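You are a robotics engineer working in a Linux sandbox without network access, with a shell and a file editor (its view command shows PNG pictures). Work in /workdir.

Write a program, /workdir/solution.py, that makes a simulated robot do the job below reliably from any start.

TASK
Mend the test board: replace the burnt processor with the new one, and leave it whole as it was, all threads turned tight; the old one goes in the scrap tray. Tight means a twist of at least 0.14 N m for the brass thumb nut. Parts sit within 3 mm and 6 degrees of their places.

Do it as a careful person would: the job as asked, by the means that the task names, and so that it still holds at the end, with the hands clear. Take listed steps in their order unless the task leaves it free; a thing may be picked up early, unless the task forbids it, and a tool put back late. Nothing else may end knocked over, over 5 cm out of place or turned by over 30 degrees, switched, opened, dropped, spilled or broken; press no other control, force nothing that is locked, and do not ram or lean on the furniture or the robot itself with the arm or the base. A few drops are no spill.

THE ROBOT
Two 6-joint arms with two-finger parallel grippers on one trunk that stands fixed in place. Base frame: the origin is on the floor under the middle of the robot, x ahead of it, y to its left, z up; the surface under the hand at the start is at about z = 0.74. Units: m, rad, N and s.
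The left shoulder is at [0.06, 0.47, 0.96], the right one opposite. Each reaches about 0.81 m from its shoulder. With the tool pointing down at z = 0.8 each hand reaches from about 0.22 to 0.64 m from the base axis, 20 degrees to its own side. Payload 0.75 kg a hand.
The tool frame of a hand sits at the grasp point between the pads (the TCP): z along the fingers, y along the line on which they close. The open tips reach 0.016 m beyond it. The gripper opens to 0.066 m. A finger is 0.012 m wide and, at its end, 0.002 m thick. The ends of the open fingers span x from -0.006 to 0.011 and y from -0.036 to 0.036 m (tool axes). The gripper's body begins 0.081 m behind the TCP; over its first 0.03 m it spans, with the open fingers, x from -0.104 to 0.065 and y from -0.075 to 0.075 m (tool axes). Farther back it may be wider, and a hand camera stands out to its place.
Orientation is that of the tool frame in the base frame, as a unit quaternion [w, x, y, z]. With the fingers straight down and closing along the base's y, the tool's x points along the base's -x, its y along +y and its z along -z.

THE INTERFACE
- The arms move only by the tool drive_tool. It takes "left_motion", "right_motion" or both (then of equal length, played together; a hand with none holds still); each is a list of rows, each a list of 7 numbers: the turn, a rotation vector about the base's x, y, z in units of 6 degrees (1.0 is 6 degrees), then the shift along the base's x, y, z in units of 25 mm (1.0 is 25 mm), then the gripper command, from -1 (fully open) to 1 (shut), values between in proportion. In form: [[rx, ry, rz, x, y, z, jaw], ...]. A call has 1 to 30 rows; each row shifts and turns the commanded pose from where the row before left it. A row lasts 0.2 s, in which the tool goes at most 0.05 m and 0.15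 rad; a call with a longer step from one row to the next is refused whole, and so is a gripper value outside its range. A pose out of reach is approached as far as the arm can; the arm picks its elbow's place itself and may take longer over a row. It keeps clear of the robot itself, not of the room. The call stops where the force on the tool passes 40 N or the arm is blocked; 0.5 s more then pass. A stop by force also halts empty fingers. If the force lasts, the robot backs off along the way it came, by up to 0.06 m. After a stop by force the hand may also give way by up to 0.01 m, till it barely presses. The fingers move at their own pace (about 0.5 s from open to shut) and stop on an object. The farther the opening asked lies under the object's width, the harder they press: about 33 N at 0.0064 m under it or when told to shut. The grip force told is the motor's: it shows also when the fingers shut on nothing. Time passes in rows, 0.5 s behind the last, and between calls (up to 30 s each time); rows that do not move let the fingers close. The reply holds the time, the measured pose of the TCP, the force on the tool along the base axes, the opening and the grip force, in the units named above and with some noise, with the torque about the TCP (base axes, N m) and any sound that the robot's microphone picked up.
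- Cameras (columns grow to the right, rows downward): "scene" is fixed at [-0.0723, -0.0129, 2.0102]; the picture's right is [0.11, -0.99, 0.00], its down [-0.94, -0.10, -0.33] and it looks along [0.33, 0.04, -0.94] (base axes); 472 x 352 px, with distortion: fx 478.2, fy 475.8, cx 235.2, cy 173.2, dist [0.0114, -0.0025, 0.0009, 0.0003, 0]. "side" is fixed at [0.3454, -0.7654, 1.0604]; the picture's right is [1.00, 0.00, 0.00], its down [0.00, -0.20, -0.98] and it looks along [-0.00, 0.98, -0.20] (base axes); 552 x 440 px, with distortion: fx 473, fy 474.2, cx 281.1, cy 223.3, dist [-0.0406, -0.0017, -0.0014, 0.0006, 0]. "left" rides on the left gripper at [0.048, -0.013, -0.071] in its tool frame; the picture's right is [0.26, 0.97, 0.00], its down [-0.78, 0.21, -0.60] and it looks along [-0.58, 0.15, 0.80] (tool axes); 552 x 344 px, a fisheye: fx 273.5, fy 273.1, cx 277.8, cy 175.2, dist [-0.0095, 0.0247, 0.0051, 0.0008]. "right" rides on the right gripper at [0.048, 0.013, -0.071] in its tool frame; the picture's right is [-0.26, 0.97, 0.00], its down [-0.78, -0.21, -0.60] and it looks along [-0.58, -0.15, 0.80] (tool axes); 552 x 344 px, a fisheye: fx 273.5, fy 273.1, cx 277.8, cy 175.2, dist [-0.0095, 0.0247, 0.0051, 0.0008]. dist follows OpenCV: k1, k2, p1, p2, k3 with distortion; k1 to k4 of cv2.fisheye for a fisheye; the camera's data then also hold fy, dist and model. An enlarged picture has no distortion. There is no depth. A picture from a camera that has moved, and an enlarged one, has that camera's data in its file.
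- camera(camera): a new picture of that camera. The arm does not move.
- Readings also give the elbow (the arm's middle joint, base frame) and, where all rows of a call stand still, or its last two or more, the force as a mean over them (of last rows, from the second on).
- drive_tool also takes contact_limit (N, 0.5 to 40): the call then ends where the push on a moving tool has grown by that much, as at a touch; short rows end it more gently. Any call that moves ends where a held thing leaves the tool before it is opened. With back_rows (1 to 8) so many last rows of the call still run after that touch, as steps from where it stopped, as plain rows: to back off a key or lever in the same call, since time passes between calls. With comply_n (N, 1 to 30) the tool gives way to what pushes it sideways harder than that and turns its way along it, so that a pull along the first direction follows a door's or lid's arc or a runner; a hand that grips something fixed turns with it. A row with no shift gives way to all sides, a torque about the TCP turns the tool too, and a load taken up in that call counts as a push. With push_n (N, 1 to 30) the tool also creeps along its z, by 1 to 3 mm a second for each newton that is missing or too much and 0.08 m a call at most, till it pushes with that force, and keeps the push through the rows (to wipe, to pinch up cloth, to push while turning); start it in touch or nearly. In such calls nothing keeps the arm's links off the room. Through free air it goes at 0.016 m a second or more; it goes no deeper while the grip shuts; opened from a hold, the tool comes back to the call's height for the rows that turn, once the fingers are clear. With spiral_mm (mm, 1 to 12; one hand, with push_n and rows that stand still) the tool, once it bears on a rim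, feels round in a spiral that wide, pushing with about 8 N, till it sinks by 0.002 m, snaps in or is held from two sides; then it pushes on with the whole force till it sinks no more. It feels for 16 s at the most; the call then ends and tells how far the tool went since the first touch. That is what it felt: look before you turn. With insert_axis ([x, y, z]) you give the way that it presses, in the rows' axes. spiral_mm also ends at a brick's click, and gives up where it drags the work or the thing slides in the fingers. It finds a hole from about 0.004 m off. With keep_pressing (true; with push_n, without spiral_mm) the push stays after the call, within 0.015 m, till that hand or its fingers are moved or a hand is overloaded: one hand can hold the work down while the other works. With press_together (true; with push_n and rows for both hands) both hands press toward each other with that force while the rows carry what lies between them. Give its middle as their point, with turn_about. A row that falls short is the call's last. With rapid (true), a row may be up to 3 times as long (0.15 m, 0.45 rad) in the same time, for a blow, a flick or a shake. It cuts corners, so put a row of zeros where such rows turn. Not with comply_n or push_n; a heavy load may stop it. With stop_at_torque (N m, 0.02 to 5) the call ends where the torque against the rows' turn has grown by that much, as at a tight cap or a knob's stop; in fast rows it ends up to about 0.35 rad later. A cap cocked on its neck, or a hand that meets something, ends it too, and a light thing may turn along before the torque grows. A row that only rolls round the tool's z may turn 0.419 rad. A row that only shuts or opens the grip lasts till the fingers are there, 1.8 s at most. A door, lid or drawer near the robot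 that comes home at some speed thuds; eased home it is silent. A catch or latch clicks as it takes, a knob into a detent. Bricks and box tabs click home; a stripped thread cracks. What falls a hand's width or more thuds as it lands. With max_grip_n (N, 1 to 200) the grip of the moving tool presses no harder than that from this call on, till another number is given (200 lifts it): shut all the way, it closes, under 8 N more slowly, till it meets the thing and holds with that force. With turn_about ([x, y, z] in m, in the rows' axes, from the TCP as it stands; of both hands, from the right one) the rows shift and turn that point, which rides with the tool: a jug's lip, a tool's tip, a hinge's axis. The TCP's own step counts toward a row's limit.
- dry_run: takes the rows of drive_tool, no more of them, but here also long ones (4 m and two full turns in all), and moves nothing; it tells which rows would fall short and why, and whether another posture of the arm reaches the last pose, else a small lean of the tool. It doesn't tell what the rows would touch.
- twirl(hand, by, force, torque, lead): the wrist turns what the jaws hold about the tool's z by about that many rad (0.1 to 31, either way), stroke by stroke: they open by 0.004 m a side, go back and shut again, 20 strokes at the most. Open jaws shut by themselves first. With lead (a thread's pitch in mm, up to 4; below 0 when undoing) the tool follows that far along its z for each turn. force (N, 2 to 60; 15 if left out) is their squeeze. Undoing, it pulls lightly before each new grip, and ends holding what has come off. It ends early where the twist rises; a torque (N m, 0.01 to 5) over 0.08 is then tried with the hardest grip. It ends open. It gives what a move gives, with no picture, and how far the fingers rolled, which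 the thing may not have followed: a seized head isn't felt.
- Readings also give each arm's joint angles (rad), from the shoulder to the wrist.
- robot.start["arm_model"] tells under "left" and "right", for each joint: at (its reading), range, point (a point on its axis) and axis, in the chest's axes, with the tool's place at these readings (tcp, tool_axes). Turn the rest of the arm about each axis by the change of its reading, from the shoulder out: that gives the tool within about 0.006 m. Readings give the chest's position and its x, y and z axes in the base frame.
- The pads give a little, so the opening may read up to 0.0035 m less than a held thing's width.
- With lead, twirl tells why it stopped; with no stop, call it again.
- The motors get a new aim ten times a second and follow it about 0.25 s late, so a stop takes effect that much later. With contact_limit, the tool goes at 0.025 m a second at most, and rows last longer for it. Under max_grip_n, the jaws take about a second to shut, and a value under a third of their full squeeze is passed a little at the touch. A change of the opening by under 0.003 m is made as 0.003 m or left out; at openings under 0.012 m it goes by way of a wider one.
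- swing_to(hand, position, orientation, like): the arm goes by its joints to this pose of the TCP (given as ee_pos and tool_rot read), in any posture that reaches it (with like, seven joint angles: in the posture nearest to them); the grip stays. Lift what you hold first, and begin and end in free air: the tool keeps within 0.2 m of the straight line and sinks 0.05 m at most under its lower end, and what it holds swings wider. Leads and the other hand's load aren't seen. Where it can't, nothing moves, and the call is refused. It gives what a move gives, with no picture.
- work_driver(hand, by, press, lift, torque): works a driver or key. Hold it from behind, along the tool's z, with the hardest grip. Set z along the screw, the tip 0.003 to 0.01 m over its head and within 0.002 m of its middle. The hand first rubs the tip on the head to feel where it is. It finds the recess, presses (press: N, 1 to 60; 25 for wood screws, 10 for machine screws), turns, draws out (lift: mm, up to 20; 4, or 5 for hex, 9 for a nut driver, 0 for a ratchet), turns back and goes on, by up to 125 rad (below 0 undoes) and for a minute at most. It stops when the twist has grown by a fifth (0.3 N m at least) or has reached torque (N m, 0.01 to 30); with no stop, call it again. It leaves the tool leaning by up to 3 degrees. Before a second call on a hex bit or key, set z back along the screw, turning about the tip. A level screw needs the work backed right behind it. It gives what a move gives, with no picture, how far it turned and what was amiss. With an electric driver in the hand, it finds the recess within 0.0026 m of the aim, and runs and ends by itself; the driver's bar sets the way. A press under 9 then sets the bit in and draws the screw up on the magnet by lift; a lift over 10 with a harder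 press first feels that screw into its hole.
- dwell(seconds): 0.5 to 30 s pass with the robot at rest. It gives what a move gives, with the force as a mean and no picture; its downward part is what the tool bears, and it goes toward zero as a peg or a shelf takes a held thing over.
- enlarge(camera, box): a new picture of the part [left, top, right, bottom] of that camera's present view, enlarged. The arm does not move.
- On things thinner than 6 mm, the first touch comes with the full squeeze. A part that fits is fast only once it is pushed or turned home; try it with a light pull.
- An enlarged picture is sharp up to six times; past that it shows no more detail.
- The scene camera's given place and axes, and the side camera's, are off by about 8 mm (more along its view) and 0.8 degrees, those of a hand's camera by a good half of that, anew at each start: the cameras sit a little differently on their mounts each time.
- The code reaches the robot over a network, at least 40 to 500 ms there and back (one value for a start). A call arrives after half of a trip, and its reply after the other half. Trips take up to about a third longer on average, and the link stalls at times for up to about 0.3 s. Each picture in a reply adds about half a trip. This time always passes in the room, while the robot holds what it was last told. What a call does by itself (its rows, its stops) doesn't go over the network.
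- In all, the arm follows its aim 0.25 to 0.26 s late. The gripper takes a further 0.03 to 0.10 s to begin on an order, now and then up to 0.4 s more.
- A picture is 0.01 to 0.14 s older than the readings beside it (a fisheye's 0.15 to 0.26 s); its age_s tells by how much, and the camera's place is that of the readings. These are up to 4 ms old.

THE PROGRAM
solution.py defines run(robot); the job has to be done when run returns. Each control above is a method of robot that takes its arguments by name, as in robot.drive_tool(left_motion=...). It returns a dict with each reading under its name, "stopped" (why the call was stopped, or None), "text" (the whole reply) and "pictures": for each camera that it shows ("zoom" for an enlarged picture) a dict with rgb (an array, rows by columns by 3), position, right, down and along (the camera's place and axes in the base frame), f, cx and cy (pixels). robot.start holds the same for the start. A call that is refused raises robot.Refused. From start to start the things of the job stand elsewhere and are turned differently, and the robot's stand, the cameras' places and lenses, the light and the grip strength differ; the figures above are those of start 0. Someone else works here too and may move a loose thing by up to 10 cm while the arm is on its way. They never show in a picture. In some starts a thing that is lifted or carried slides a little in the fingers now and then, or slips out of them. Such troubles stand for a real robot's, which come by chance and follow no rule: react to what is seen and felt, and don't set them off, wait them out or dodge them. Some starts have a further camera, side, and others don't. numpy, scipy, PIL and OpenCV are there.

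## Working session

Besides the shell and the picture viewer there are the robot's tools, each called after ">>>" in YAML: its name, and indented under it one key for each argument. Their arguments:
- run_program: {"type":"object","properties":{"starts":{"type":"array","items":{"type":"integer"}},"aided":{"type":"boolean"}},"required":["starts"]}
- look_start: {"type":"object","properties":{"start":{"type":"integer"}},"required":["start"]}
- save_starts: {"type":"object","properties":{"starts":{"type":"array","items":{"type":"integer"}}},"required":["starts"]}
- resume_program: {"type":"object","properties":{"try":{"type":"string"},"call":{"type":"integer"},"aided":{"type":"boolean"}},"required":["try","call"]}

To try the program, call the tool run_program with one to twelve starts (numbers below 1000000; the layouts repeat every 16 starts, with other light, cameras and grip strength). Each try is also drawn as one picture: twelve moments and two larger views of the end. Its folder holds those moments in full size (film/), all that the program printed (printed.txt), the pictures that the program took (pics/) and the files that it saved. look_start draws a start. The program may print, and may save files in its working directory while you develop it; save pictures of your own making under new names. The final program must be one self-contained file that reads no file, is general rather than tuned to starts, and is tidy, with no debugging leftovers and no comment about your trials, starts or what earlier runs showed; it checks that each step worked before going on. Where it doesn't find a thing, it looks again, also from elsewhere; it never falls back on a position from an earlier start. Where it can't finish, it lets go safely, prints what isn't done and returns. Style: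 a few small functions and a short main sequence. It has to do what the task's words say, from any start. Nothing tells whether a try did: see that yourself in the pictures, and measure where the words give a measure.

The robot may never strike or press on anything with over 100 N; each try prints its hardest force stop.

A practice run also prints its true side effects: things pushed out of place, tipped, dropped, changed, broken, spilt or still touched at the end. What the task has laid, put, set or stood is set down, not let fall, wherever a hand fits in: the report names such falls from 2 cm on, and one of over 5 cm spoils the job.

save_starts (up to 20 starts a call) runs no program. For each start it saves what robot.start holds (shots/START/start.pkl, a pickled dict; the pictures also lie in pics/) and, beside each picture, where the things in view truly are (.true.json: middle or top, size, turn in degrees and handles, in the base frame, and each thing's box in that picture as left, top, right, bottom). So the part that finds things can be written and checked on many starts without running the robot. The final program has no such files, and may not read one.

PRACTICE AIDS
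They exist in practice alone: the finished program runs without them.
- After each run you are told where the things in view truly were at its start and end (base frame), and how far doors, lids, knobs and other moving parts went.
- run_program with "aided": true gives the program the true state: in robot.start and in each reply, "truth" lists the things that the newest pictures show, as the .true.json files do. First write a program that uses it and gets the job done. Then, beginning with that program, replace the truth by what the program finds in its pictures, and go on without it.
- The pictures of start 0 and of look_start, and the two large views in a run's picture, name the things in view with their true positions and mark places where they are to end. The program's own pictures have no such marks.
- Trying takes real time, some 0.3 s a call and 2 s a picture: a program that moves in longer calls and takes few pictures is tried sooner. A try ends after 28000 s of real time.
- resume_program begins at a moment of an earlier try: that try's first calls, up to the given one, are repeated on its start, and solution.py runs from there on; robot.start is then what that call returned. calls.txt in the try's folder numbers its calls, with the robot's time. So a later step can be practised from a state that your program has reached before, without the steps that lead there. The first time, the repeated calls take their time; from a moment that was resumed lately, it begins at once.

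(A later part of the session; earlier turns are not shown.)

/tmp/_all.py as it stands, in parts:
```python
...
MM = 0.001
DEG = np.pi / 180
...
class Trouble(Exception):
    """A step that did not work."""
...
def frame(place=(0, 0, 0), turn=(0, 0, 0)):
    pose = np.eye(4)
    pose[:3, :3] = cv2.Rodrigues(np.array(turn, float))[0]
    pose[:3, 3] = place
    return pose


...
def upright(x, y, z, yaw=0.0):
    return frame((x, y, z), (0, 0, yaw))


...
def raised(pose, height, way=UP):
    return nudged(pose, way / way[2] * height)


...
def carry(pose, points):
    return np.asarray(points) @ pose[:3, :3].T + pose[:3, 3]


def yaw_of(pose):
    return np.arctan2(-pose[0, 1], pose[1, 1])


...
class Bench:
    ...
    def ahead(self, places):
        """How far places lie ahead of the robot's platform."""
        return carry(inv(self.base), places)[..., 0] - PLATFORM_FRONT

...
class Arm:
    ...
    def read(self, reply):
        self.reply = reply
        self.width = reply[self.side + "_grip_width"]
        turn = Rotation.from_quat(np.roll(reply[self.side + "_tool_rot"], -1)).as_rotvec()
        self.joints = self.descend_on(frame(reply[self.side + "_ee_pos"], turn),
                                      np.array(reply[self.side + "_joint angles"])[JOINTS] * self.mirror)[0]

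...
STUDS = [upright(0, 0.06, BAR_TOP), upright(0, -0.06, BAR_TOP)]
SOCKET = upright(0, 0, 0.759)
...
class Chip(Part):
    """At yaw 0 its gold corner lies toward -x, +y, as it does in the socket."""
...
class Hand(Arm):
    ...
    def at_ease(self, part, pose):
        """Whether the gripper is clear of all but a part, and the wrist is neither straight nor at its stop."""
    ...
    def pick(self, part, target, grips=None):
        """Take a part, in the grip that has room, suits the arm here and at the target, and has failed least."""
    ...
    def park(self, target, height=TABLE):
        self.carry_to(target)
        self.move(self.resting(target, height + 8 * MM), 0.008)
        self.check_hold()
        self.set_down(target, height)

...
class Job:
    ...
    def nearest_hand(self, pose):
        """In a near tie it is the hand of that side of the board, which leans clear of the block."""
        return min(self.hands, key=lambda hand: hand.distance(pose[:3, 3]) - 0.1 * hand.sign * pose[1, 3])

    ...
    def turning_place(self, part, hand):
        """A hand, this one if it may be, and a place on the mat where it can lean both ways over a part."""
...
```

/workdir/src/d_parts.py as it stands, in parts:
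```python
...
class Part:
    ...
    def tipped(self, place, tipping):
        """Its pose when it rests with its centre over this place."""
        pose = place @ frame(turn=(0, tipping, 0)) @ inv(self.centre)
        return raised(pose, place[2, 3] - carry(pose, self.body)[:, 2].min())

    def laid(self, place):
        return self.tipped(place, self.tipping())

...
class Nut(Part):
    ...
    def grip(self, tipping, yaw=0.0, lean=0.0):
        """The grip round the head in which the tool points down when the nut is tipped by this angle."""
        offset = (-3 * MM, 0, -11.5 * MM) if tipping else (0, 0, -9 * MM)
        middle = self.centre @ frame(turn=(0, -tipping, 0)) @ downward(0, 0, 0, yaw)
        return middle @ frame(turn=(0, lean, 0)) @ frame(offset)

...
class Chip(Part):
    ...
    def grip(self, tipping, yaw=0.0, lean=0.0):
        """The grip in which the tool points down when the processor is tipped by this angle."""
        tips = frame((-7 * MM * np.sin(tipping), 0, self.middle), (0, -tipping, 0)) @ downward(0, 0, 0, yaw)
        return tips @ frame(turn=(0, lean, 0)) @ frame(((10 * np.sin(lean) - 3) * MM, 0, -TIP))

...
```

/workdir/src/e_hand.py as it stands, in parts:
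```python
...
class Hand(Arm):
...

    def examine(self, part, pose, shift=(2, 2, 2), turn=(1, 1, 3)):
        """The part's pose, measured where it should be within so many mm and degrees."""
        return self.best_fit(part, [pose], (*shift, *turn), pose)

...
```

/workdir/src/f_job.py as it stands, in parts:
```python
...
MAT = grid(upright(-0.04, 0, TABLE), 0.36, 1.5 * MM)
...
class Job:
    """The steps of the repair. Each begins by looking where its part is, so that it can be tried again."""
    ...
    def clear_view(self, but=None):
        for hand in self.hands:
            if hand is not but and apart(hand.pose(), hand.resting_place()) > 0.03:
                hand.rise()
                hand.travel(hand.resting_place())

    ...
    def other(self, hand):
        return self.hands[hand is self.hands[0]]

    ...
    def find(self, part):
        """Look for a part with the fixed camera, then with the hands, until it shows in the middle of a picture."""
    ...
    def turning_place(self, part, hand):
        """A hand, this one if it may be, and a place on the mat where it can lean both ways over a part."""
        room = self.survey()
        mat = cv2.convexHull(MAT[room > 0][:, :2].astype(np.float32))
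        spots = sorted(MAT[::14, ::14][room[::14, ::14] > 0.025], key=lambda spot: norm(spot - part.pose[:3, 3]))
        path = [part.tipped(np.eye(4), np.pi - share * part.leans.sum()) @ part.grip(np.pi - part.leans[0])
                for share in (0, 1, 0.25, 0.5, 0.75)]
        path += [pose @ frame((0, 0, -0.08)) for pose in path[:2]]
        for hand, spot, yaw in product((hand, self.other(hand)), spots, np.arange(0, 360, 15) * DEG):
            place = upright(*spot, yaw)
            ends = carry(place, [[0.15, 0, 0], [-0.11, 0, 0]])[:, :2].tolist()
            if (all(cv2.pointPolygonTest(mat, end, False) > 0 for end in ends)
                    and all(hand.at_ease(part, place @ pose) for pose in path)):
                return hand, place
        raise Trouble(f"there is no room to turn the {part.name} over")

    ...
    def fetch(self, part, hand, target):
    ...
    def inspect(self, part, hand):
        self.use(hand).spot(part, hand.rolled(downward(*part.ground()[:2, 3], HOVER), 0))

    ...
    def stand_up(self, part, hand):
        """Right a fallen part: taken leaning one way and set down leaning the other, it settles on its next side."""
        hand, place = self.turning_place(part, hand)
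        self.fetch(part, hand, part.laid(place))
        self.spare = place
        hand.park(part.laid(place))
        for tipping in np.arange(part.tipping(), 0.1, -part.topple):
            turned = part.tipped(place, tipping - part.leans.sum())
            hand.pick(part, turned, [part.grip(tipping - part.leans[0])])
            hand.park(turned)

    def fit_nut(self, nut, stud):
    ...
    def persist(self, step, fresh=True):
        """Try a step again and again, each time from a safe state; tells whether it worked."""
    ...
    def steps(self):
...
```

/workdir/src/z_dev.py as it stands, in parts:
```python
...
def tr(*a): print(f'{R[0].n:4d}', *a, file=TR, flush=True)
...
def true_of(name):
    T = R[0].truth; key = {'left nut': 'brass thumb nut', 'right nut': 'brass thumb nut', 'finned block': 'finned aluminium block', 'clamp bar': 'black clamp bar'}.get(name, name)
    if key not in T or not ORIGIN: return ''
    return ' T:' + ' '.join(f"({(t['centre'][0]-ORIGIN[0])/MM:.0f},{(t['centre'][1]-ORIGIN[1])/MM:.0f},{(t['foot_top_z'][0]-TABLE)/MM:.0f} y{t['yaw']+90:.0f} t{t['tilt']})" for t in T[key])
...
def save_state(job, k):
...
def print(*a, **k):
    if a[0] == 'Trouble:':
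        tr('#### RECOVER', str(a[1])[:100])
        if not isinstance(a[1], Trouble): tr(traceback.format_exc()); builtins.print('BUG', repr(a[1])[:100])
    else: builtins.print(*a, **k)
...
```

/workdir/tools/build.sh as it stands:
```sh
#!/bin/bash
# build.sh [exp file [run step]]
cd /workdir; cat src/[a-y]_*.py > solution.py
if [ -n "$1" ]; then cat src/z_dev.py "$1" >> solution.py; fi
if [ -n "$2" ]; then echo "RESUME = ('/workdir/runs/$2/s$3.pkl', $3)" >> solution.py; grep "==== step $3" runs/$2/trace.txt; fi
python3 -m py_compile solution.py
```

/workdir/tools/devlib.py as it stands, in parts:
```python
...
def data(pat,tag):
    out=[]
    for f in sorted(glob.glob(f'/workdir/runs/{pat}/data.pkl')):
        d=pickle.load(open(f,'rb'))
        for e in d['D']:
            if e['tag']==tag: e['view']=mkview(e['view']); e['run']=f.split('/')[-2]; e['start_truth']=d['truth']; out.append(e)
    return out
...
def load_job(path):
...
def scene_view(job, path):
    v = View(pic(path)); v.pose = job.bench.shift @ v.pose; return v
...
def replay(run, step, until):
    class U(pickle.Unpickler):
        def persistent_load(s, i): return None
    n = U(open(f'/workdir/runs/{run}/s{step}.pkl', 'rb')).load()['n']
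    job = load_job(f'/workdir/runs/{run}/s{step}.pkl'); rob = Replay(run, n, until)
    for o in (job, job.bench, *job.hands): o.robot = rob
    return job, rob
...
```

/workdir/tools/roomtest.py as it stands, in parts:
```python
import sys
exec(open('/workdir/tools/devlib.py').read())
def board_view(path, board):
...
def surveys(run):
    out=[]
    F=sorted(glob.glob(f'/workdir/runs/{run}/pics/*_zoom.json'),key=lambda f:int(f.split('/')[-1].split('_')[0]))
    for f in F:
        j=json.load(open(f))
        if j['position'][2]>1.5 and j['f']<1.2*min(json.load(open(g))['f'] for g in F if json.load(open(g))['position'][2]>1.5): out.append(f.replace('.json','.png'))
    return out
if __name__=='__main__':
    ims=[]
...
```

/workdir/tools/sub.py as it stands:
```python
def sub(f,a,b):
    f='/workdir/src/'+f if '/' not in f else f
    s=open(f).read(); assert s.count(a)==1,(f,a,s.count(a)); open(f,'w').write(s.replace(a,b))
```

View /tmp/m.png

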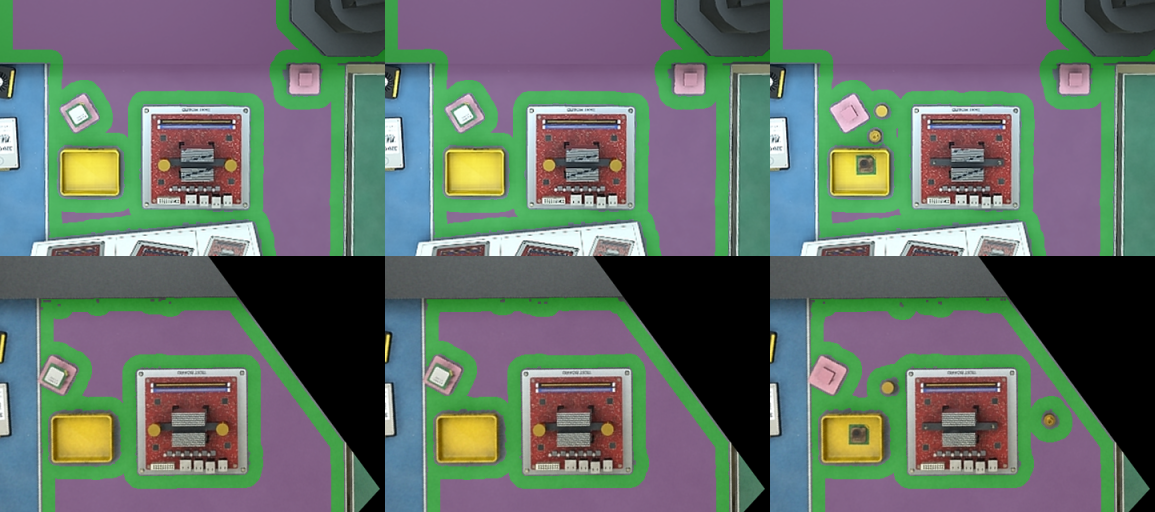

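```bash
cd /workdir && cat exp/full.py; ls runs/079_start285; sed -n '/^def gripper/,/^def /p;/^def finger/,/^def /p' src/a_base.py src/b_view.py; grep -h "turning_place" runs/07[0-9]*/trace.txt | awk '{$1="";print}' | sort | uniq -c | sort -rn | head -20
```

```text
RESUME = None
def experiment(robot):
    job, first = (load_state(RESUME[0]), RESUME[1]) if RESUME else (Job(robot), 0)
    for k, (_, step) in list(enumerate(job.steps()))[first:]:
        if k: save_state(job, k)
        tr(f'==== step {k}')
        if not job.persist(step): return print('FAILED at', k)
    print('DONE')
calls.txt
film
film.png
log.pkl
pics
printed.txt
s1.pkl
s10.pkl
s11.pkl
s12.pkl
s2.pkl
s3.pkl
s4.pkl
s5.pkl
s6.pkl
s7.pkl
s8.pkl
s9.pkl
solution.py
trace.txt
views.pkl
def finger(width, side, length=0.02):
    """The corners of the end of a finger in the tool frame."""
    tip = np.array([[x, y, 16] for x in (-1.5, 8.5) for y in (0, 1.6)]) * MM
    back = np.array([[x, y, -4] for x in (-8.5, 12.4) for y in (1.9, 10.6)]) * MM
    return (np.r_[tip, tip + (back - tip) * length / 0.02] + (0, width / 2, 0)) * (1, side, 1)


def gripper(width):
def gripper(width):
    """Points on the outer edges of the gripper in the tool frame: fingers, rail, motor, camera and its box."""
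    half = width / 2 / MM
    edges = [[(x, half + 2, 16), (4 * x, half + 27, -55), (3 * x, 76, -80), (3 * x, 76, -100), (4 * x, 30, -200)]
             for x in (-7, 7)] + [[(50, 25, -70), (66, 25, -85), (25, 25, -105)],
                                  [(-60, 20, -118), (-97, 20, -98), (-110, 20, -120)]]
    points = np.concatenate([np.linspace(a, b, 6) for edge in edges for a, b in zip(edge, edge[1:])])
    return np.r_[points, points * (1, -1, 1)] * MM


# ---------------------------------------------------------------- pictures

class View:
    """A picture with its lens and its camera's pose."""

    def __init__(self, picture, gain=1.0):
        self.rgb = np.float32(picture["rgb"] * np.where(picture["rgb"] > 252, np.maximum(gain, 1), gain))
        self.focus = np.array([picture["f"], picture.get("fy", picture["f"])])
        self.centre = np.array([picture["cx"], picture["cy"]])
        self.model = picture.get("model")
        self.dist = picture.get("dist")
        self.pose = frame_of_axes(picture["position"], [picture[a] for a in ("right", "down", "along")])

    def project(self, points, pose=None):
        pose = self.pose if pose is None else pose
        local = (np.asarray(points) - pose[:3, 3]) @ pose[:3, :3]
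        k = self.dist
        if self.model == "fisheye":
            radius = norm(local[..., :2], axis=-1, keepdims=True) + 1e-12
            angle = np.arctan2(radius, local[..., 2:])
            flat = local[..., :2] / radius * angle * np.polyval([k[3], k[2], k[1], k[0], 1], angle ** 2)
        else:
            flat = local[..., :2] / np.maximum(local[..., 2:], 1e-4)
            if self.model:
                flat = flat * np.polyval([k[1], k[0], 1], (flat ** 2).sum(-1, keepdims=True))
        return flat * self.focus + self.centre

    def scaled(self, factor):
        view = copy(self)
        view.rgb = cv2.resize(self.rgb, None, fx=factor, fy=factor, interpolation=cv2.INTER_AREA)
        view.focus, view.centre = self.focus * factor, (self.centre + 0.5) * factor - 0.5
        return view

    def box_round(self, points):
        pixels = self.project(points)
        size = self.rgb.shape[1::-1]
        low = np.clip(pixels.min(0), 0, np.subtract(size, 40))
        return [int(v) for v in (*low, *np.clip(pixels.max(0), low + 40, size))]

    def silhouette(self, bodies):
        """The pixels that convex bodies cover."""
        mask = np.zeros(self.rgb.shape[:2], np.uint8)
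        for corners in bodies:
            pixels = np.rint(self.project(corners)).clip(-3000, 3000).astype(np.int32)
            cv2.fillConvexPoly(mask, cv2.convexHull(pixels), 1)
        return mask

    def without(self, mask):
        view = copy(self)
        view.rgb = np.where(mask[..., None], np.float32(np.nan), self.rgb)
        return view

    def flatten(self, grid):
        """The picture as it would lie on a grid of places; black where it shows nothing."""
        pixels = np.clip(self.project(grid), -9, 9999).astype(np.float32)
        return cv2.remap(self.rgb, pixels, None, cv2.INTER_CUBIC)

    def balance(self):
        """The gains that take the colour cast out, by the grey mat round the board."""
        places = grid(upright(0, 0, TABLE), 0.125, 2 * MM)
        colours = self.flatten(places)
        grey = np.median(colours[(abs(places[..., :2]).max(-1) > 0.1) & colours.any(-1)], 0)
        return grey[1] / grey * (0.96, 1, 1.02)


def grid(pose, half, step):
     39  xx turning_place: there is no room to turn the new processor over
      2  turning_place: left [-64. 186. 0.] y15.0 t0.0
      2  turning_place: left [ -1. 207. 0.] y-150.0 t0.0
      1  turning_place: right [-127. -129. 0.] y-45.0 t0.0
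      1  turning_place: right [-106. -129. 0.] y135.0 t0.0
      1  turning_place: left [-64. 186. 0.] y30.0 t0.0
      1  turning_place: left [-64. 165. 0.] y-150.0 t0.0
      1  turning_place: left [-169. 39. 0.] y75.0 t0.0
```

```bash
cd /workdir && cat > tools/turntest.py <<'E'
import sys,time
exec(open('/workdir/tools/devlib.py').read())
def survey_of(run,job):
    F=sorted(glob.glob(f'/workdir/runs/{run}/pics/*_zoom.json'),key=lambda f:int(f.split('/')[-1].split('_')[0]))
    J=[(f,json.load(open(f))) for f in F]; J=[(f,j) for f,j in J if norm(np.array(j['position'])-carry(inv(job.bench.shift),job.bench.overview.pose[:3,3]))<.01]
    low=min(j['f'] for f,j in J); f=[f for f,j in J if j['f']<1.05*low][-1]
    return scene_view(job,f.replace('.json','.png'))
def setup(run,step=7):
    job=load_job(f'/workdir/runs/{run}/s{step}.pkl'); v=survey_of(run,job); job.clear_view=lambda:None; job.bench.zoom=lambda p:v
    return job,v
if __name__=='__main__':
    for d in sorted(glob.glob('/workdir/runs/'+sys.argv[1]),key=lambda d:int(d.split('start')[1])%16):
        run=d.split('/')[-1]
        if not os.path.exists(d+'/s7.pkl'): continue
        job,v=setup(run); s=f"{run} L{int(run.split('start')[1])%16:2d}"
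        for part,pose in ((job.nuts[0],STUDS[0]),(job.fresh,SOCKET))[:int(sys.argv[2])]:
            if part is job.fresh: job,v=setup(run,5); part=job.fresh
            t=time.time()
            try: h,p=job.turning_place(part,job.nearest_hand(pose)); s+=f' | {h.side[0]} {p[0,3]/MM:5.0f} {p[1,3]/MM:5.0f} y{yaw_of(p)/DEG:4.0f}'
            except Trouble: s+=' | NONE'+' '*15
            s+=f' {time.time()-t:4.1f}s'
        print(s,flush=True)
E
python3 tools/turntest.py '07[789]*' 1
```

```text
079_start288 L 0 | l   -64   186 y  30  0.2s
077_start256 L 0 | l   -22   186 y-165  0.3s
078_start272 L 0 | l   -22   186 y-165  0.2s
077_start257 L 1 | l   -22   207 y-135  0.5s
079_start289 L 1 | NONE                11.5s
079_start290 L 2 | l  -106   144 y  30  0.1s
077_start258 L 2 | l  -106   144 y  30  0.1s
079_start291 L 3 | l   -22   207 y-150  0.3s
078_start259 L 3 | r  -127  -213 y 105 13.0s
078_start275 L 3 | l   -22   207 y-150  0.3s
077_start259 L 3 | l   -64   186 y  30  1.3s
078_start276 L 4 | l   -22   186 y-165  0.2s
077_start260 L 4 | l   -22   186 y-165  0.2s
077_start261 L 5 | l   -64   207 y  30  0.2s
078_start277 L 5 | l   -22   186 y-165  0.2s
079_start278 L 6 | l   -64   165 y  15  0.1s
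078_start262 L 6 | l   -85   186 y  -0  0.1s
078_start278 L 6 | l   -85   186 y  -0  0.1s
077_start263 L 7 | l   -64   165 y-150  0.2s
078_start263 L 7 | l   -64   165 y-150  0.2s
078_start279 L 7 | l  -106   144 y  30  0.1s
077_start264 L 8 | l    -1   207 y-150  0.2s
079_start280 L 8 | l   -22   207 y-150  0.3s
077_start265 L 9 | l   -22   186 y-165  0.1s
079_start281 L 9 | l   -22   186 y-165  0.2s
077_start266 L10 | l   -85   186 y  15  0.1s
079_start282 L10 | l   -85   186 y  15  0.1s
079_start283 L11 | l   -85   186 y  15  0.1s
077_start267 L11 | l   -64   144 y-165  0.1s
079_start284 L12 | l   -22   186 y-165  0.2s
078_start269 L13 | NONE                23.1s
079_start285 L13 | NONE                21.1s
079_start286 L14 | l   -22   207 y-150  0.3s
078_start270 L14 | NONE                 1.7s
078_start271 L15 | NONE                16.6s
```

```bash
cd /workdir && cat > /tmp/s.py <<'E'
exec(open('/workdir/tools/sub.py').read())
sub('f_job.py','''        """A hand, this one if it may be, and a place on the mat where it can lean both ways over a part."""''',
'''        """A hand, this one if it may be, and a place on the mat where it can lean over a part to tip it."""''')
sub('f_job.py','''        path = [part.tipped(np.eye(4), np.pi - share * part.leans.sum()) @ part.grip(np.pi - part.leans[0])
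                for share in (0, 1, 0.25, 0.5, 0.75)]
        path += [pose @ frame((0, 0, -0.08)) for pose in path[:2]]
        for hand, spot, yaw in product((hand, self.other(hand)), spots, np.arange(0, 360, 15) * DEG):
            place = upright(*spot, yaw)
            ends = carry(place, [[0.15, 0, 0], [-0.11, 0, 0]])[:, :2].tolist()
            if (all(cv2.pointPolygonTest(mat, end, False) > 0 for end in ends)
                    and all(hand.at_ease(part, place @ pose) for pose in path)):
                return hand, place
''','''        path = [pose(np.eye(4), np.pi) @ part.grip(np.pi - part.leans[0]) @ frame((0, 0, -back))
                for back in (0, 0.08) for pose in (part.tipped, part.toppled)]
        for hand, spot, yaw in product((hand, self.other(hand)), spots, np.arange(0, 360, 15) * DEG):
            place = upright(*spot, yaw)
            if (cv2.pointPolygonTest(mat, carry(place, (-0.15, 0, 0))[:2].tolist(), False) > 0
                    and all(hand.at_ease(part, place @ pose) for pose in path)):
                return hand, place
''')
sub('f_job.py','''        """Right a fallen part: taken leaning one way and set down leaning the other, it settles on its next side."""
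        hand, place = self.turning_place(part, hand)
        self.fetch(part, hand, part.laid(place))
        self.spare = place
        hand.park(part.laid(place))
        for tipping in np.arange(part.tipping(), 0.1, -part.topple):
            turned = part.tipped(place, tipping - part.leans.sum())
            hand.pick(part, turned, [part.grip(tipping - part.leans[0])])
            hand.park(turned)
''','''        """Right a fallen part: taken aslant and set down after half a roll, it settles on its next side."""
        hand, place = self.turning_place(part, hand)
        for tipping in np.arange(part.tipping(), 0.1, -part.topple):
            self.fetch(part, hand, part.laid(place))
            self.spare = place
            hand.park(part.laid(place))
            hand.pick(part, part.toppled(place, tipping), [part.grip(tipping - part.leans[0])])
            hand.park(part.toppled(place, tipping))
''')
sub('d_parts.py','''    def laid(self, place):''','''    def toppled(self, place, tipping):
        """Its pose when a hand that leaned to take it has rolled half a turn, and leans a little farther."""
        return self.tipped(place @ upright(0, 0, 0, np.pi), tipping - self.leans.sum())

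    def laid(self, place):''')
E
python3 /tmp/s.py; python3 tools/turntest.py '07[789]*' 2; cat exp/flip.py; cat exp/drops.py | head -50
```

```text
079_start288 L 0 | l   -64   144 y  30  0.0s | l  -127   123 y  30  4.8s
077_start256 L 0 | l   -85   186 y  15  0.0s | l  -127   144 y  15  6.9s
078_start272 L 0 | l   -85   186 y  30  0.0s | l    -1   144 y  45  1.2s
077_start257 L 1 | l   -85   186 y  30  0.0s | l  -127   123 y  30  5.7s
079_start289 L 1 | l   -85   186 y  30  0.0s | l  -127   123 y  30  5.3s
079_start290 L 2 | l   -85   186 y  30  0.0s | l  -127   -45 y-120  0.9s
077_start258 L 2 | l   -85   186 y  30  0.0s | l  -127   144 y  75  1.2s
079_start291 L 3 | l  -106   144 y  45  0.0s | l  -148   144 y  60  1.1s
078_start259 L 3 | l  -169   123 y  30  0.0s | l    20   144 y  45  8.1s
078_start275 L 3 | l  -106   144 y  45  0.0s | l  -148   144 y  60  1.0s
077_start259 L 3 | l  -127   123 y  30  0.0s | l    -1   144 y  30  8.8s
078_start276 L 4 | l   -85   186 y  -0  0.0s | l  -127   123 y  30  6.4s
077_start260 L 4 | l   -85   186 y  -0  0.0s | l  -211   102 y  45  5.1s
077_start261 L 5 | l   -85   186 y  15  0.0s | l  -190   123 y  45  6.8s
078_start277 L 5 | l   -85   186 y  -0  0.0s | l  -148   102 y  60  6.5s
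079_start278 L 6 | l   -64   144 y  30  0.0s | r  -148  -129 y -75  0.1s
078_start262 L 6 | l   -85   186 y  30  0.0s | r  -148  -129 y -75  0.1s
078_start278 L 6 | l   -85   186 y  30  0.0s | r  -148  -129 y -75  0.1s
077_start263 L 7 | l   -64   144 y  30  0.0s | l  -148   102 y  75  1.0s
078_start263 L 7 | l   -64   144 y  30  0.0s | l  -148   102 y  75  1.3s
078_start279 L 7 | l  -106   144 y  45  0.0s | l  -148   144 y  60  1.1s
077_start264 L 8 | l   -85   186 y  30  0.0s | l  -148   144 y  60  1.2s
079_start280 L 8 | l   -85   186 y  15  0.0s | l  -148   144 y  60  1.1s
077_start265 L 9 | l  -106   144 y  45  0.0s | l  -148   144 y  60  1.2s
079_start281 L 9 | l   -85   186 y  -0  0.0s | l  -211  -213 y  45  1.5s
077_start266 L10 | l   -85   186 y  30  0.0s | l  -148   144 y  60  1.5s
079_start282 L10 | l   -85   186 y  30  0.0s | l  -148   144 y  60  1.5s
079_start283 L11 | l   -85   186 y  30  0.0s | l   -85   186 y  45  1.7s
077_start267 L11 | l   -64   144 y  30  0.0s | l  -148   144 y  60  1.4s
079_start284 L12 | l   -85   186 y  -0  0.0s | l  -190   123 y  45  7.2s
078_start269 L13 | l  -148  -150 y -15  0.2s | l    83   144 y  45  8.3s
079_start285 L13 | l  -148  -213 y  15  0.4s | l    41   144 y  30  7.5s
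079_start286 L14 | l   -22   186 y  -0  0.0s | l    -1   144 y  30  0.5s
078_start270 L14 | l  -148   102 y  60  0.0s | l    41   144 y  45  1.6s
078_start271 L15 | l   -85   144 y  45  5.1s | l    41   144 y  30  7.1s
RESUME = None
import random
def overturn(job, chip):
    for k in range(6):
        hand = job.nearest_hand(SOCKET)
        job.fetch(chip, hand, SOCKET)
        if chip.tipping(): return
        a = RND.uniform(0, 2 * np.pi); over = upright(0.007 * np.cos(a), -0.06 + 0.007 * np.sin(a), STUD_TOP, yaw_of(chip.pose))
        hand.carry_to(over); hand.line_up(over, STUD_TOP + 16 * MM); hand.let_go(); hand.settle(); job.clear_view(); job.robot.camera(camera='scene')
        tr('#### DROP', chip.name, true_of(chip.name))
        if job.robot.truth[chip.name][0]['tilt'] > 45: return
def experiment(robot):
    global RND
    RND = random.Random(int(robot.start['left_ee_pos'][0] * 1e4) + int(robot.start['right_force'][0] * 10))
    job, first = (load_state(RESUME[0]), RESUME[1]) if RESUME else (Job(robot), 0)
    for k, (_, step) in list(enumerate(job.steps()))[first:6]:
        if k: save_state(job, k)
        tr(f'==== step {k}')
        if k in (4, 5): job.persist(lambda: overturn(job, (job.burnt, job.fresh)[k - 4])); save_state(job, k + 20); tr(f'==== step {k + 20}')
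        if not job.persist(step): return print('FAILED at', k)
    print('DONE')
RESUME = None
RATE = {'processor': 0.7, 'nut': 0.45, 'block': 0.6}
SPAN = {'processor': 0.30, 'nut': 0.20, 'block': 0.28}
MOST = 1
import random
PLAN = {}
_drive = Arm.drive
def drive(s, aims):
    part = getattr(s, 'part', None)
    if part and s.opening == 0:
        key, kind = (STEP[0], part.name), part.name.split()[-1]
        if key not in PLAN: PLAN[key] = [RND.uniform(0, SPAN[kind]) for _ in range(MOST) if RND.random() < RATE.get(kind, 0)]
        at = s.chain(s.aim)[0]
        for i, aim in enumerate(aims):
            if not PLAN[key]: break
            p = s.chain(aim)[0]; PLAN[key][0] -= norm((p - at)[:3, 3]); at = p
            if PLAN[key][0] < 0:
                PLAN[key].pop(0)
                if i: _drive(s, aims[:i])
                was = s.pose() @ s.hold
                s.opening = min(s.width + 0.006, OPEN); _drive(s, aims[i:i + 2]); s.robot.dwell(seconds=1.0); s.opening = 0; _drive(s, [s.aim])
                tr(f'#### DROP {part.name} from {pp(was)} w{s.width/MM:.0f}', true_of(part.name), true_of('clamp bar') if kind == 'block' else '')
                s.settle(); raise Trouble('test drop')
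    return _drive(s, aims)
Arm.drive = drive
STEP = [0]; LAST = 9
def experiment(robot):
    global RND
    RND = random.Random(int(robot.start['left_ee_pos'][0] * 1e4) + int(robot.start['right_force'][0] * 10))
    job, first = (load_state(RESUME[0]), RESUME[1]) if RESUME else (Job(robot), 0)
    for k, (_, step) in list(enumerate(job.steps()))[first:LAST]:
        if k: save_state(job, k)
        tr(f'==== step {k}'); STEP[0] = k
        if not job.persist(step): return print('FAILED at', k)
    print('DONE')
```

```bash
cd /workdir && cat > /tmp/s.py <<'E'
exec(open('/workdir/tools/sub.py').read())
sub('f_job.py','''        spots = sorted(MAT[::14, ::14][room[::14, ::14] > 0.025], key=lambda spot: norm(spot - part.pose[:3, 3]))
        path = [pose(np.eye(4), np.pi) @ part.grip(np.pi - part.leans[0]) @ frame((0, 0, -back))
                for back in (0, 0.08) for pose in (part.tipped, part.toppled)]
        for hand, spot, yaw in product((hand, self.other(hand)), spots, np.arange(0, 360, 15) * DEG):
            place = upright(*spot, yaw)
            if (cv2.pointPolygonTest(mat, carry(place, (-0.15, 0, 0))[:2].tolist(), False) > 0
                    and all(hand.at_ease(part, place @ pose) for pose in path)):
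                return hand, place
''','''        free = (room > 0.025) & (self.bench.ahead(MAT) > 0.085) & (MAT[..., 0] < 0.05)
        spots = sorted(MAT[::14, ::14][free[::14, ::14]], key=lambda spot: norm(spot - part.pose[:3, 3]))
        for hand, spot, yaw in product((hand, self.other(hand)), spots, np.arange(0, 360, 15) * DEG):
            place = upright(*spot, yaw)
            wrist = carry(place, (-0.15, 0, 0))[:2].tolist()
            if cv2.pointPolygonTest(mat, wrist, False) > 0 and hand.can_topple(part, place):
                return hand, place
''')
sub('e_hand.py','''    def examine(self, part, pose, shift''','''    def can_topple(self, part, place):
        """Whether the hand is at ease as it comes aslant to a part, rolls half a turn with it, and draws back."""
        ends = [pose(place, np.pi) @ part.grip(np.pi - part.leans[0]) for pose in (part.tipped, part.toppled)]
        return (all(self.at_ease(part, end @ frame((0, 0, -back))) for back in (0, 0.08) for end in ends)
                and all(self.at_ease(part, raised(self.pose(joints), 0.02))
                        for joints in np.linspace(*map(self.exact, ends), 7)[1:-1]))

    def examine(self, part, pose, shift''')
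E
python3 /tmp/s.py; python3 tools/turntest.py '07[789]*' 2 | cut -c5-; cat > exp/topple.py <<'E'
RESUME = None
HALF = upright(0, 0, 0, np.pi)
def overturn(job, part, hand):
    hand, place = job.turning_place(part, hand)
    for _ in range(3):
        job.fetch(part, hand, part.tipped(place @ HALF, part.tipping()))
        tipping = part.tipping(); job.spare = place
        hand.park(part.tipped(place @ HALF, tipping))
        if tipping > 3: return
        end = part.tipped(place, tipping + part.leans.sum())
        keep = Chip.width, Chip.opening; Chip.width, Chip.opening = 36.6 * MM, 44 * MM
        try: hand.pick(part, end, [part.grip(tipping + part.leans[0], np.pi)])
        finally: Chip.width, Chip.opening = keep
        hand.park(end)
        if tipping + part.topple > 3: return
def right(job, part, hand):
    job.find(part)
    if isinstance(part, Chip) and part.tipping(): job.inspect(part, job.nearest_hand(part.pose))
    if part.tipping(): job.stand_up(part, hand)
    job.fetch(part, hand, SOCKET)
    if part.tipping(): raise Trouble('still over')
    hand.park(part.laid(job.spare))
def trial(job, part, hand, k):
    save_state(job, k); tr(f'==== step {k}')
    job.persist(lambda: overturn(job, part, hand)); job.clear_view(); job.robot.camera(camera='scene')
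    tr('#### DROP', part.name, true_of(part.name)); save_state(job, k + 1); tr(f'==== step {k + 1}')
    ok = job.persist(lambda: right(job, part, hand)); job.clear_view(); job.robot.camera(camera='scene'); tr('#### END', ok, true_of(part.name))
def experiment(robot):
    job = Job(robot); steps = job.steps()
    for k in range(5):
        tr(f'==== step {k}')
        if not job.persist(steps[k][1]): return print('FAILED at', k)
        if k == 2:
            for n, (nut, stud) in enumerate(zip(job.nuts, STUDS)): trial(job, nut, job.nearest_hand(stud), 20 + 2 * n)
    trial(job, job.fresh, job.nearest_hand(SOCKET), 24)
    print('DONE')
E
tools/build.sh exp/topple.py
```

```text
start288 L 0 | l   -64   144 y  30  0.1s | l   -22   144 y  30  1.5s
start256 L 0 | l   -85   186 y  15  0.1s | l    -1   144 y  45  1.3s
start272 L 0 | l   -85   186 y  30  0.1s | l    -1   144 y  45  1.1s
start257 L 1 | l   -85   186 y  30  0.1s | l    -1   144 y  30  1.0s
start289 L 1 | l   -85   186 y  30  0.1s | l    -1   144 y  30  0.7s
start290 L 2 | l   -85   186 y  30  0.1s | l  -127   -45 y-120  1.2s
start258 L 2 | l   -85   186 y  30  0.1s | l  -127   144 y  75  1.5s
start291 L 3 | l  -106   144 y  45  0.1s | l  -148   144 y  60  0.8s
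start259 L 3 | l  -127    81 y  90  0.1s | l    20   144 y  45  1.5s
start275 L 3 | l  -106   144 y  45  0.1s | l  -148   144 y  60  0.8s
start259 L 3 | l  -127   123 y  30  0.1s | l    -1   144 y  30  1.6s
start276 L 4 | l   -85   186 y  -0  0.1s | l  -148   144 y  60  0.3s
start260 L 4 | l   -85   186 y  -0  0.1s | l  -148   144 y  60  0.2s
start261 L 5 | l   -85   186 y  15  0.1s | l  -148   144 y  60  0.7s
start277 L 5 | l   -85   186 y  -0  0.1s | l  -148   102 y  60  0.7s
start278 L 6 | l   -64   144 y  30  0.1s | r  -148  -129 y -75  0.2s
start262 L 6 | l   -85   186 y  30  0.1s | r  -148  -129 y -75  0.1s
start278 L 6 | l   -85   186 y  30  0.1s | r  -148  -129 y -75  0.2s
start263 L 7 | l   -64   144 y  30  0.1s | l  -148   123 y  75  1.4s
start263 L 7 | l   -64   144 y  30  0.1s | l  -148   123 y  60  1.9s
start279 L 7 | l  -106   144 y  45  0.1s | l  -148   144 y  60  1.4s
start264 L 8 | l   -85   186 y  30  0.1s | l  -148   144 y  60  0.9s
start280 L 8 | l   -85   186 y  15  0.1s | l  -148   144 y  60  0.8s
start265 L 9 | l  -106   144 y  45  0.1s | l  -148   144 y  60  0.9s
start281 L 9 | l   -85   186 y  -0  0.1s | l    -1   144 y  30  1.0s
start266 L10 | l   -85   186 y  30  0.1s | l  -148   144 y  60  2.0s
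start282 L10 | l   -85   186 y  30  0.1s | l  -148   144 y  60  2.1s
start283 L11 | l   -85   186 y  30  0.1s | l   -85   186 y  45  2.3s
start267 L11 | l   -64   144 y  30  0.1s | l  -148   144 y  60  1.9s
start284 L12 | l   -85   186 y  -0  0.1s | l  -148   144 y  60  0.8s
start269 L13 | l   -64   144 y  30  0.1s | l   -85   228 y  60  0.4s
start285 L13 | l   -85   144 y  30  0.1s | l    41   144 y  30  0.1s
start286 L14 | l   -22   186 y  -0  0.1s | l    -1   144 y  30  0.3s
start270 L14 | l  -148   102 y  60  0.1s | l    41   144 y  45  0.9s
start271 L15 | l   -85   144 y  45  0.1s | l    41   144 y  30  0.1s
```

```bash
cd /workdir && ls && ls runs | tail -5 && cat exp/topple.py && cat tools/build.sh && wc -l src/*.py
```

```text
__pycache__
bak
exp
fingers.pkl
hands.pkl
lib0.py
pics
runs
scenes.pkl
shots
solution.py
src
start0
tools
080_start417
080_start418
080_start419
080_start420
080_start421
RESUME = None
HALF = upright(0, 0, 0, np.pi)
def overturn(job, part, hand):
    hand, place = job.turning_place(part, hand)
    for _ in range(3):
        job.fetch(part, hand, part.tipped(place @ HALF, part.tipping()))
        tipping = part.tipping(); job.spare = place
        hand.park(part.tipped(place @ HALF, tipping))
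        if tipping > 3: return
        end = part.tipped(place, tipping + part.leans.sum())
        keep = Chip.width, Chip.opening; Chip.width, Chip.opening = 36.6 * MM, 44 * MM
        try: hand.pick(part, end, [part.grip(tipping + part.leans[0], np.pi)])
        finally: Chip.width, Chip.opening = keep
        hand.park(end)
        if tipping + part.topple > 3: return
def right(job, part, hand):
    job.find(part)
    if isinstance(part, Chip) and part.tipping(): job.inspect(part, job.nearest_hand(part.pose))
    if part.tipping(): job.stand_up(part, hand)
    job.fetch(part, hand, SOCKET)
    if part.tipping(): raise Trouble('still over')
    hand.park(part.laid(job.spare))
def trial(job, part, hand, k):
    save_state(job, k); tr(f'==== step {k}')
    job.persist(lambda: overturn(job, part, hand)); job.clear_view(); job.robot.camera(camera='scene')
    tr('#### DROP', part.name, true_of(part.name)); save_state(job, k + 1); tr(f'==== step {k + 1}')
    ok = job.persist(lambda: right(job, part, hand)); job.clear_view(); job.robot.camera(camera='scene'); tr('#### END', ok, true_of(part.name))
def experiment(robot):
    job = Job(robot); steps = job.steps()
    for k in range(5):
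        tr(f'==== step {k}')
        if not job.persist(steps[k][1]): return print('FAILED at', k)
        if k == 2:
            for n, (nut, stud) in enumerate(zip(job.nuts, STUDS)): trial(job, nut, job.nearest_hand(stud), 20 + 2 * n)
    trial(job, job.fresh, job.nearest_hand(SOCKET), 24)
    print('DONE')
#!/bin/bash
# build.sh [exp file [run step]]
cd /workdir; cat src/[a-y]_*.py > solution.py
if [ -n "$1" ]; then cat src/z_dev.py "$1" >> solution.py; fi
if [ -n "$2" ]; then echo "RESUME = ('/workdir/runs/$2/s$3.pkl', $3)" >> solution.py; grep "==== step $3" runs/$2/trace.txt; fi
python3 -m py_compile solution.py
  137 src/a_base.py
  267 src/b_view.py
  337 src/c_arm.py
  385 src/d_parts.py
  304 src/e_hand.py
  337 src/f_job.py
  117 src/z_dev.py
 1884 total
```

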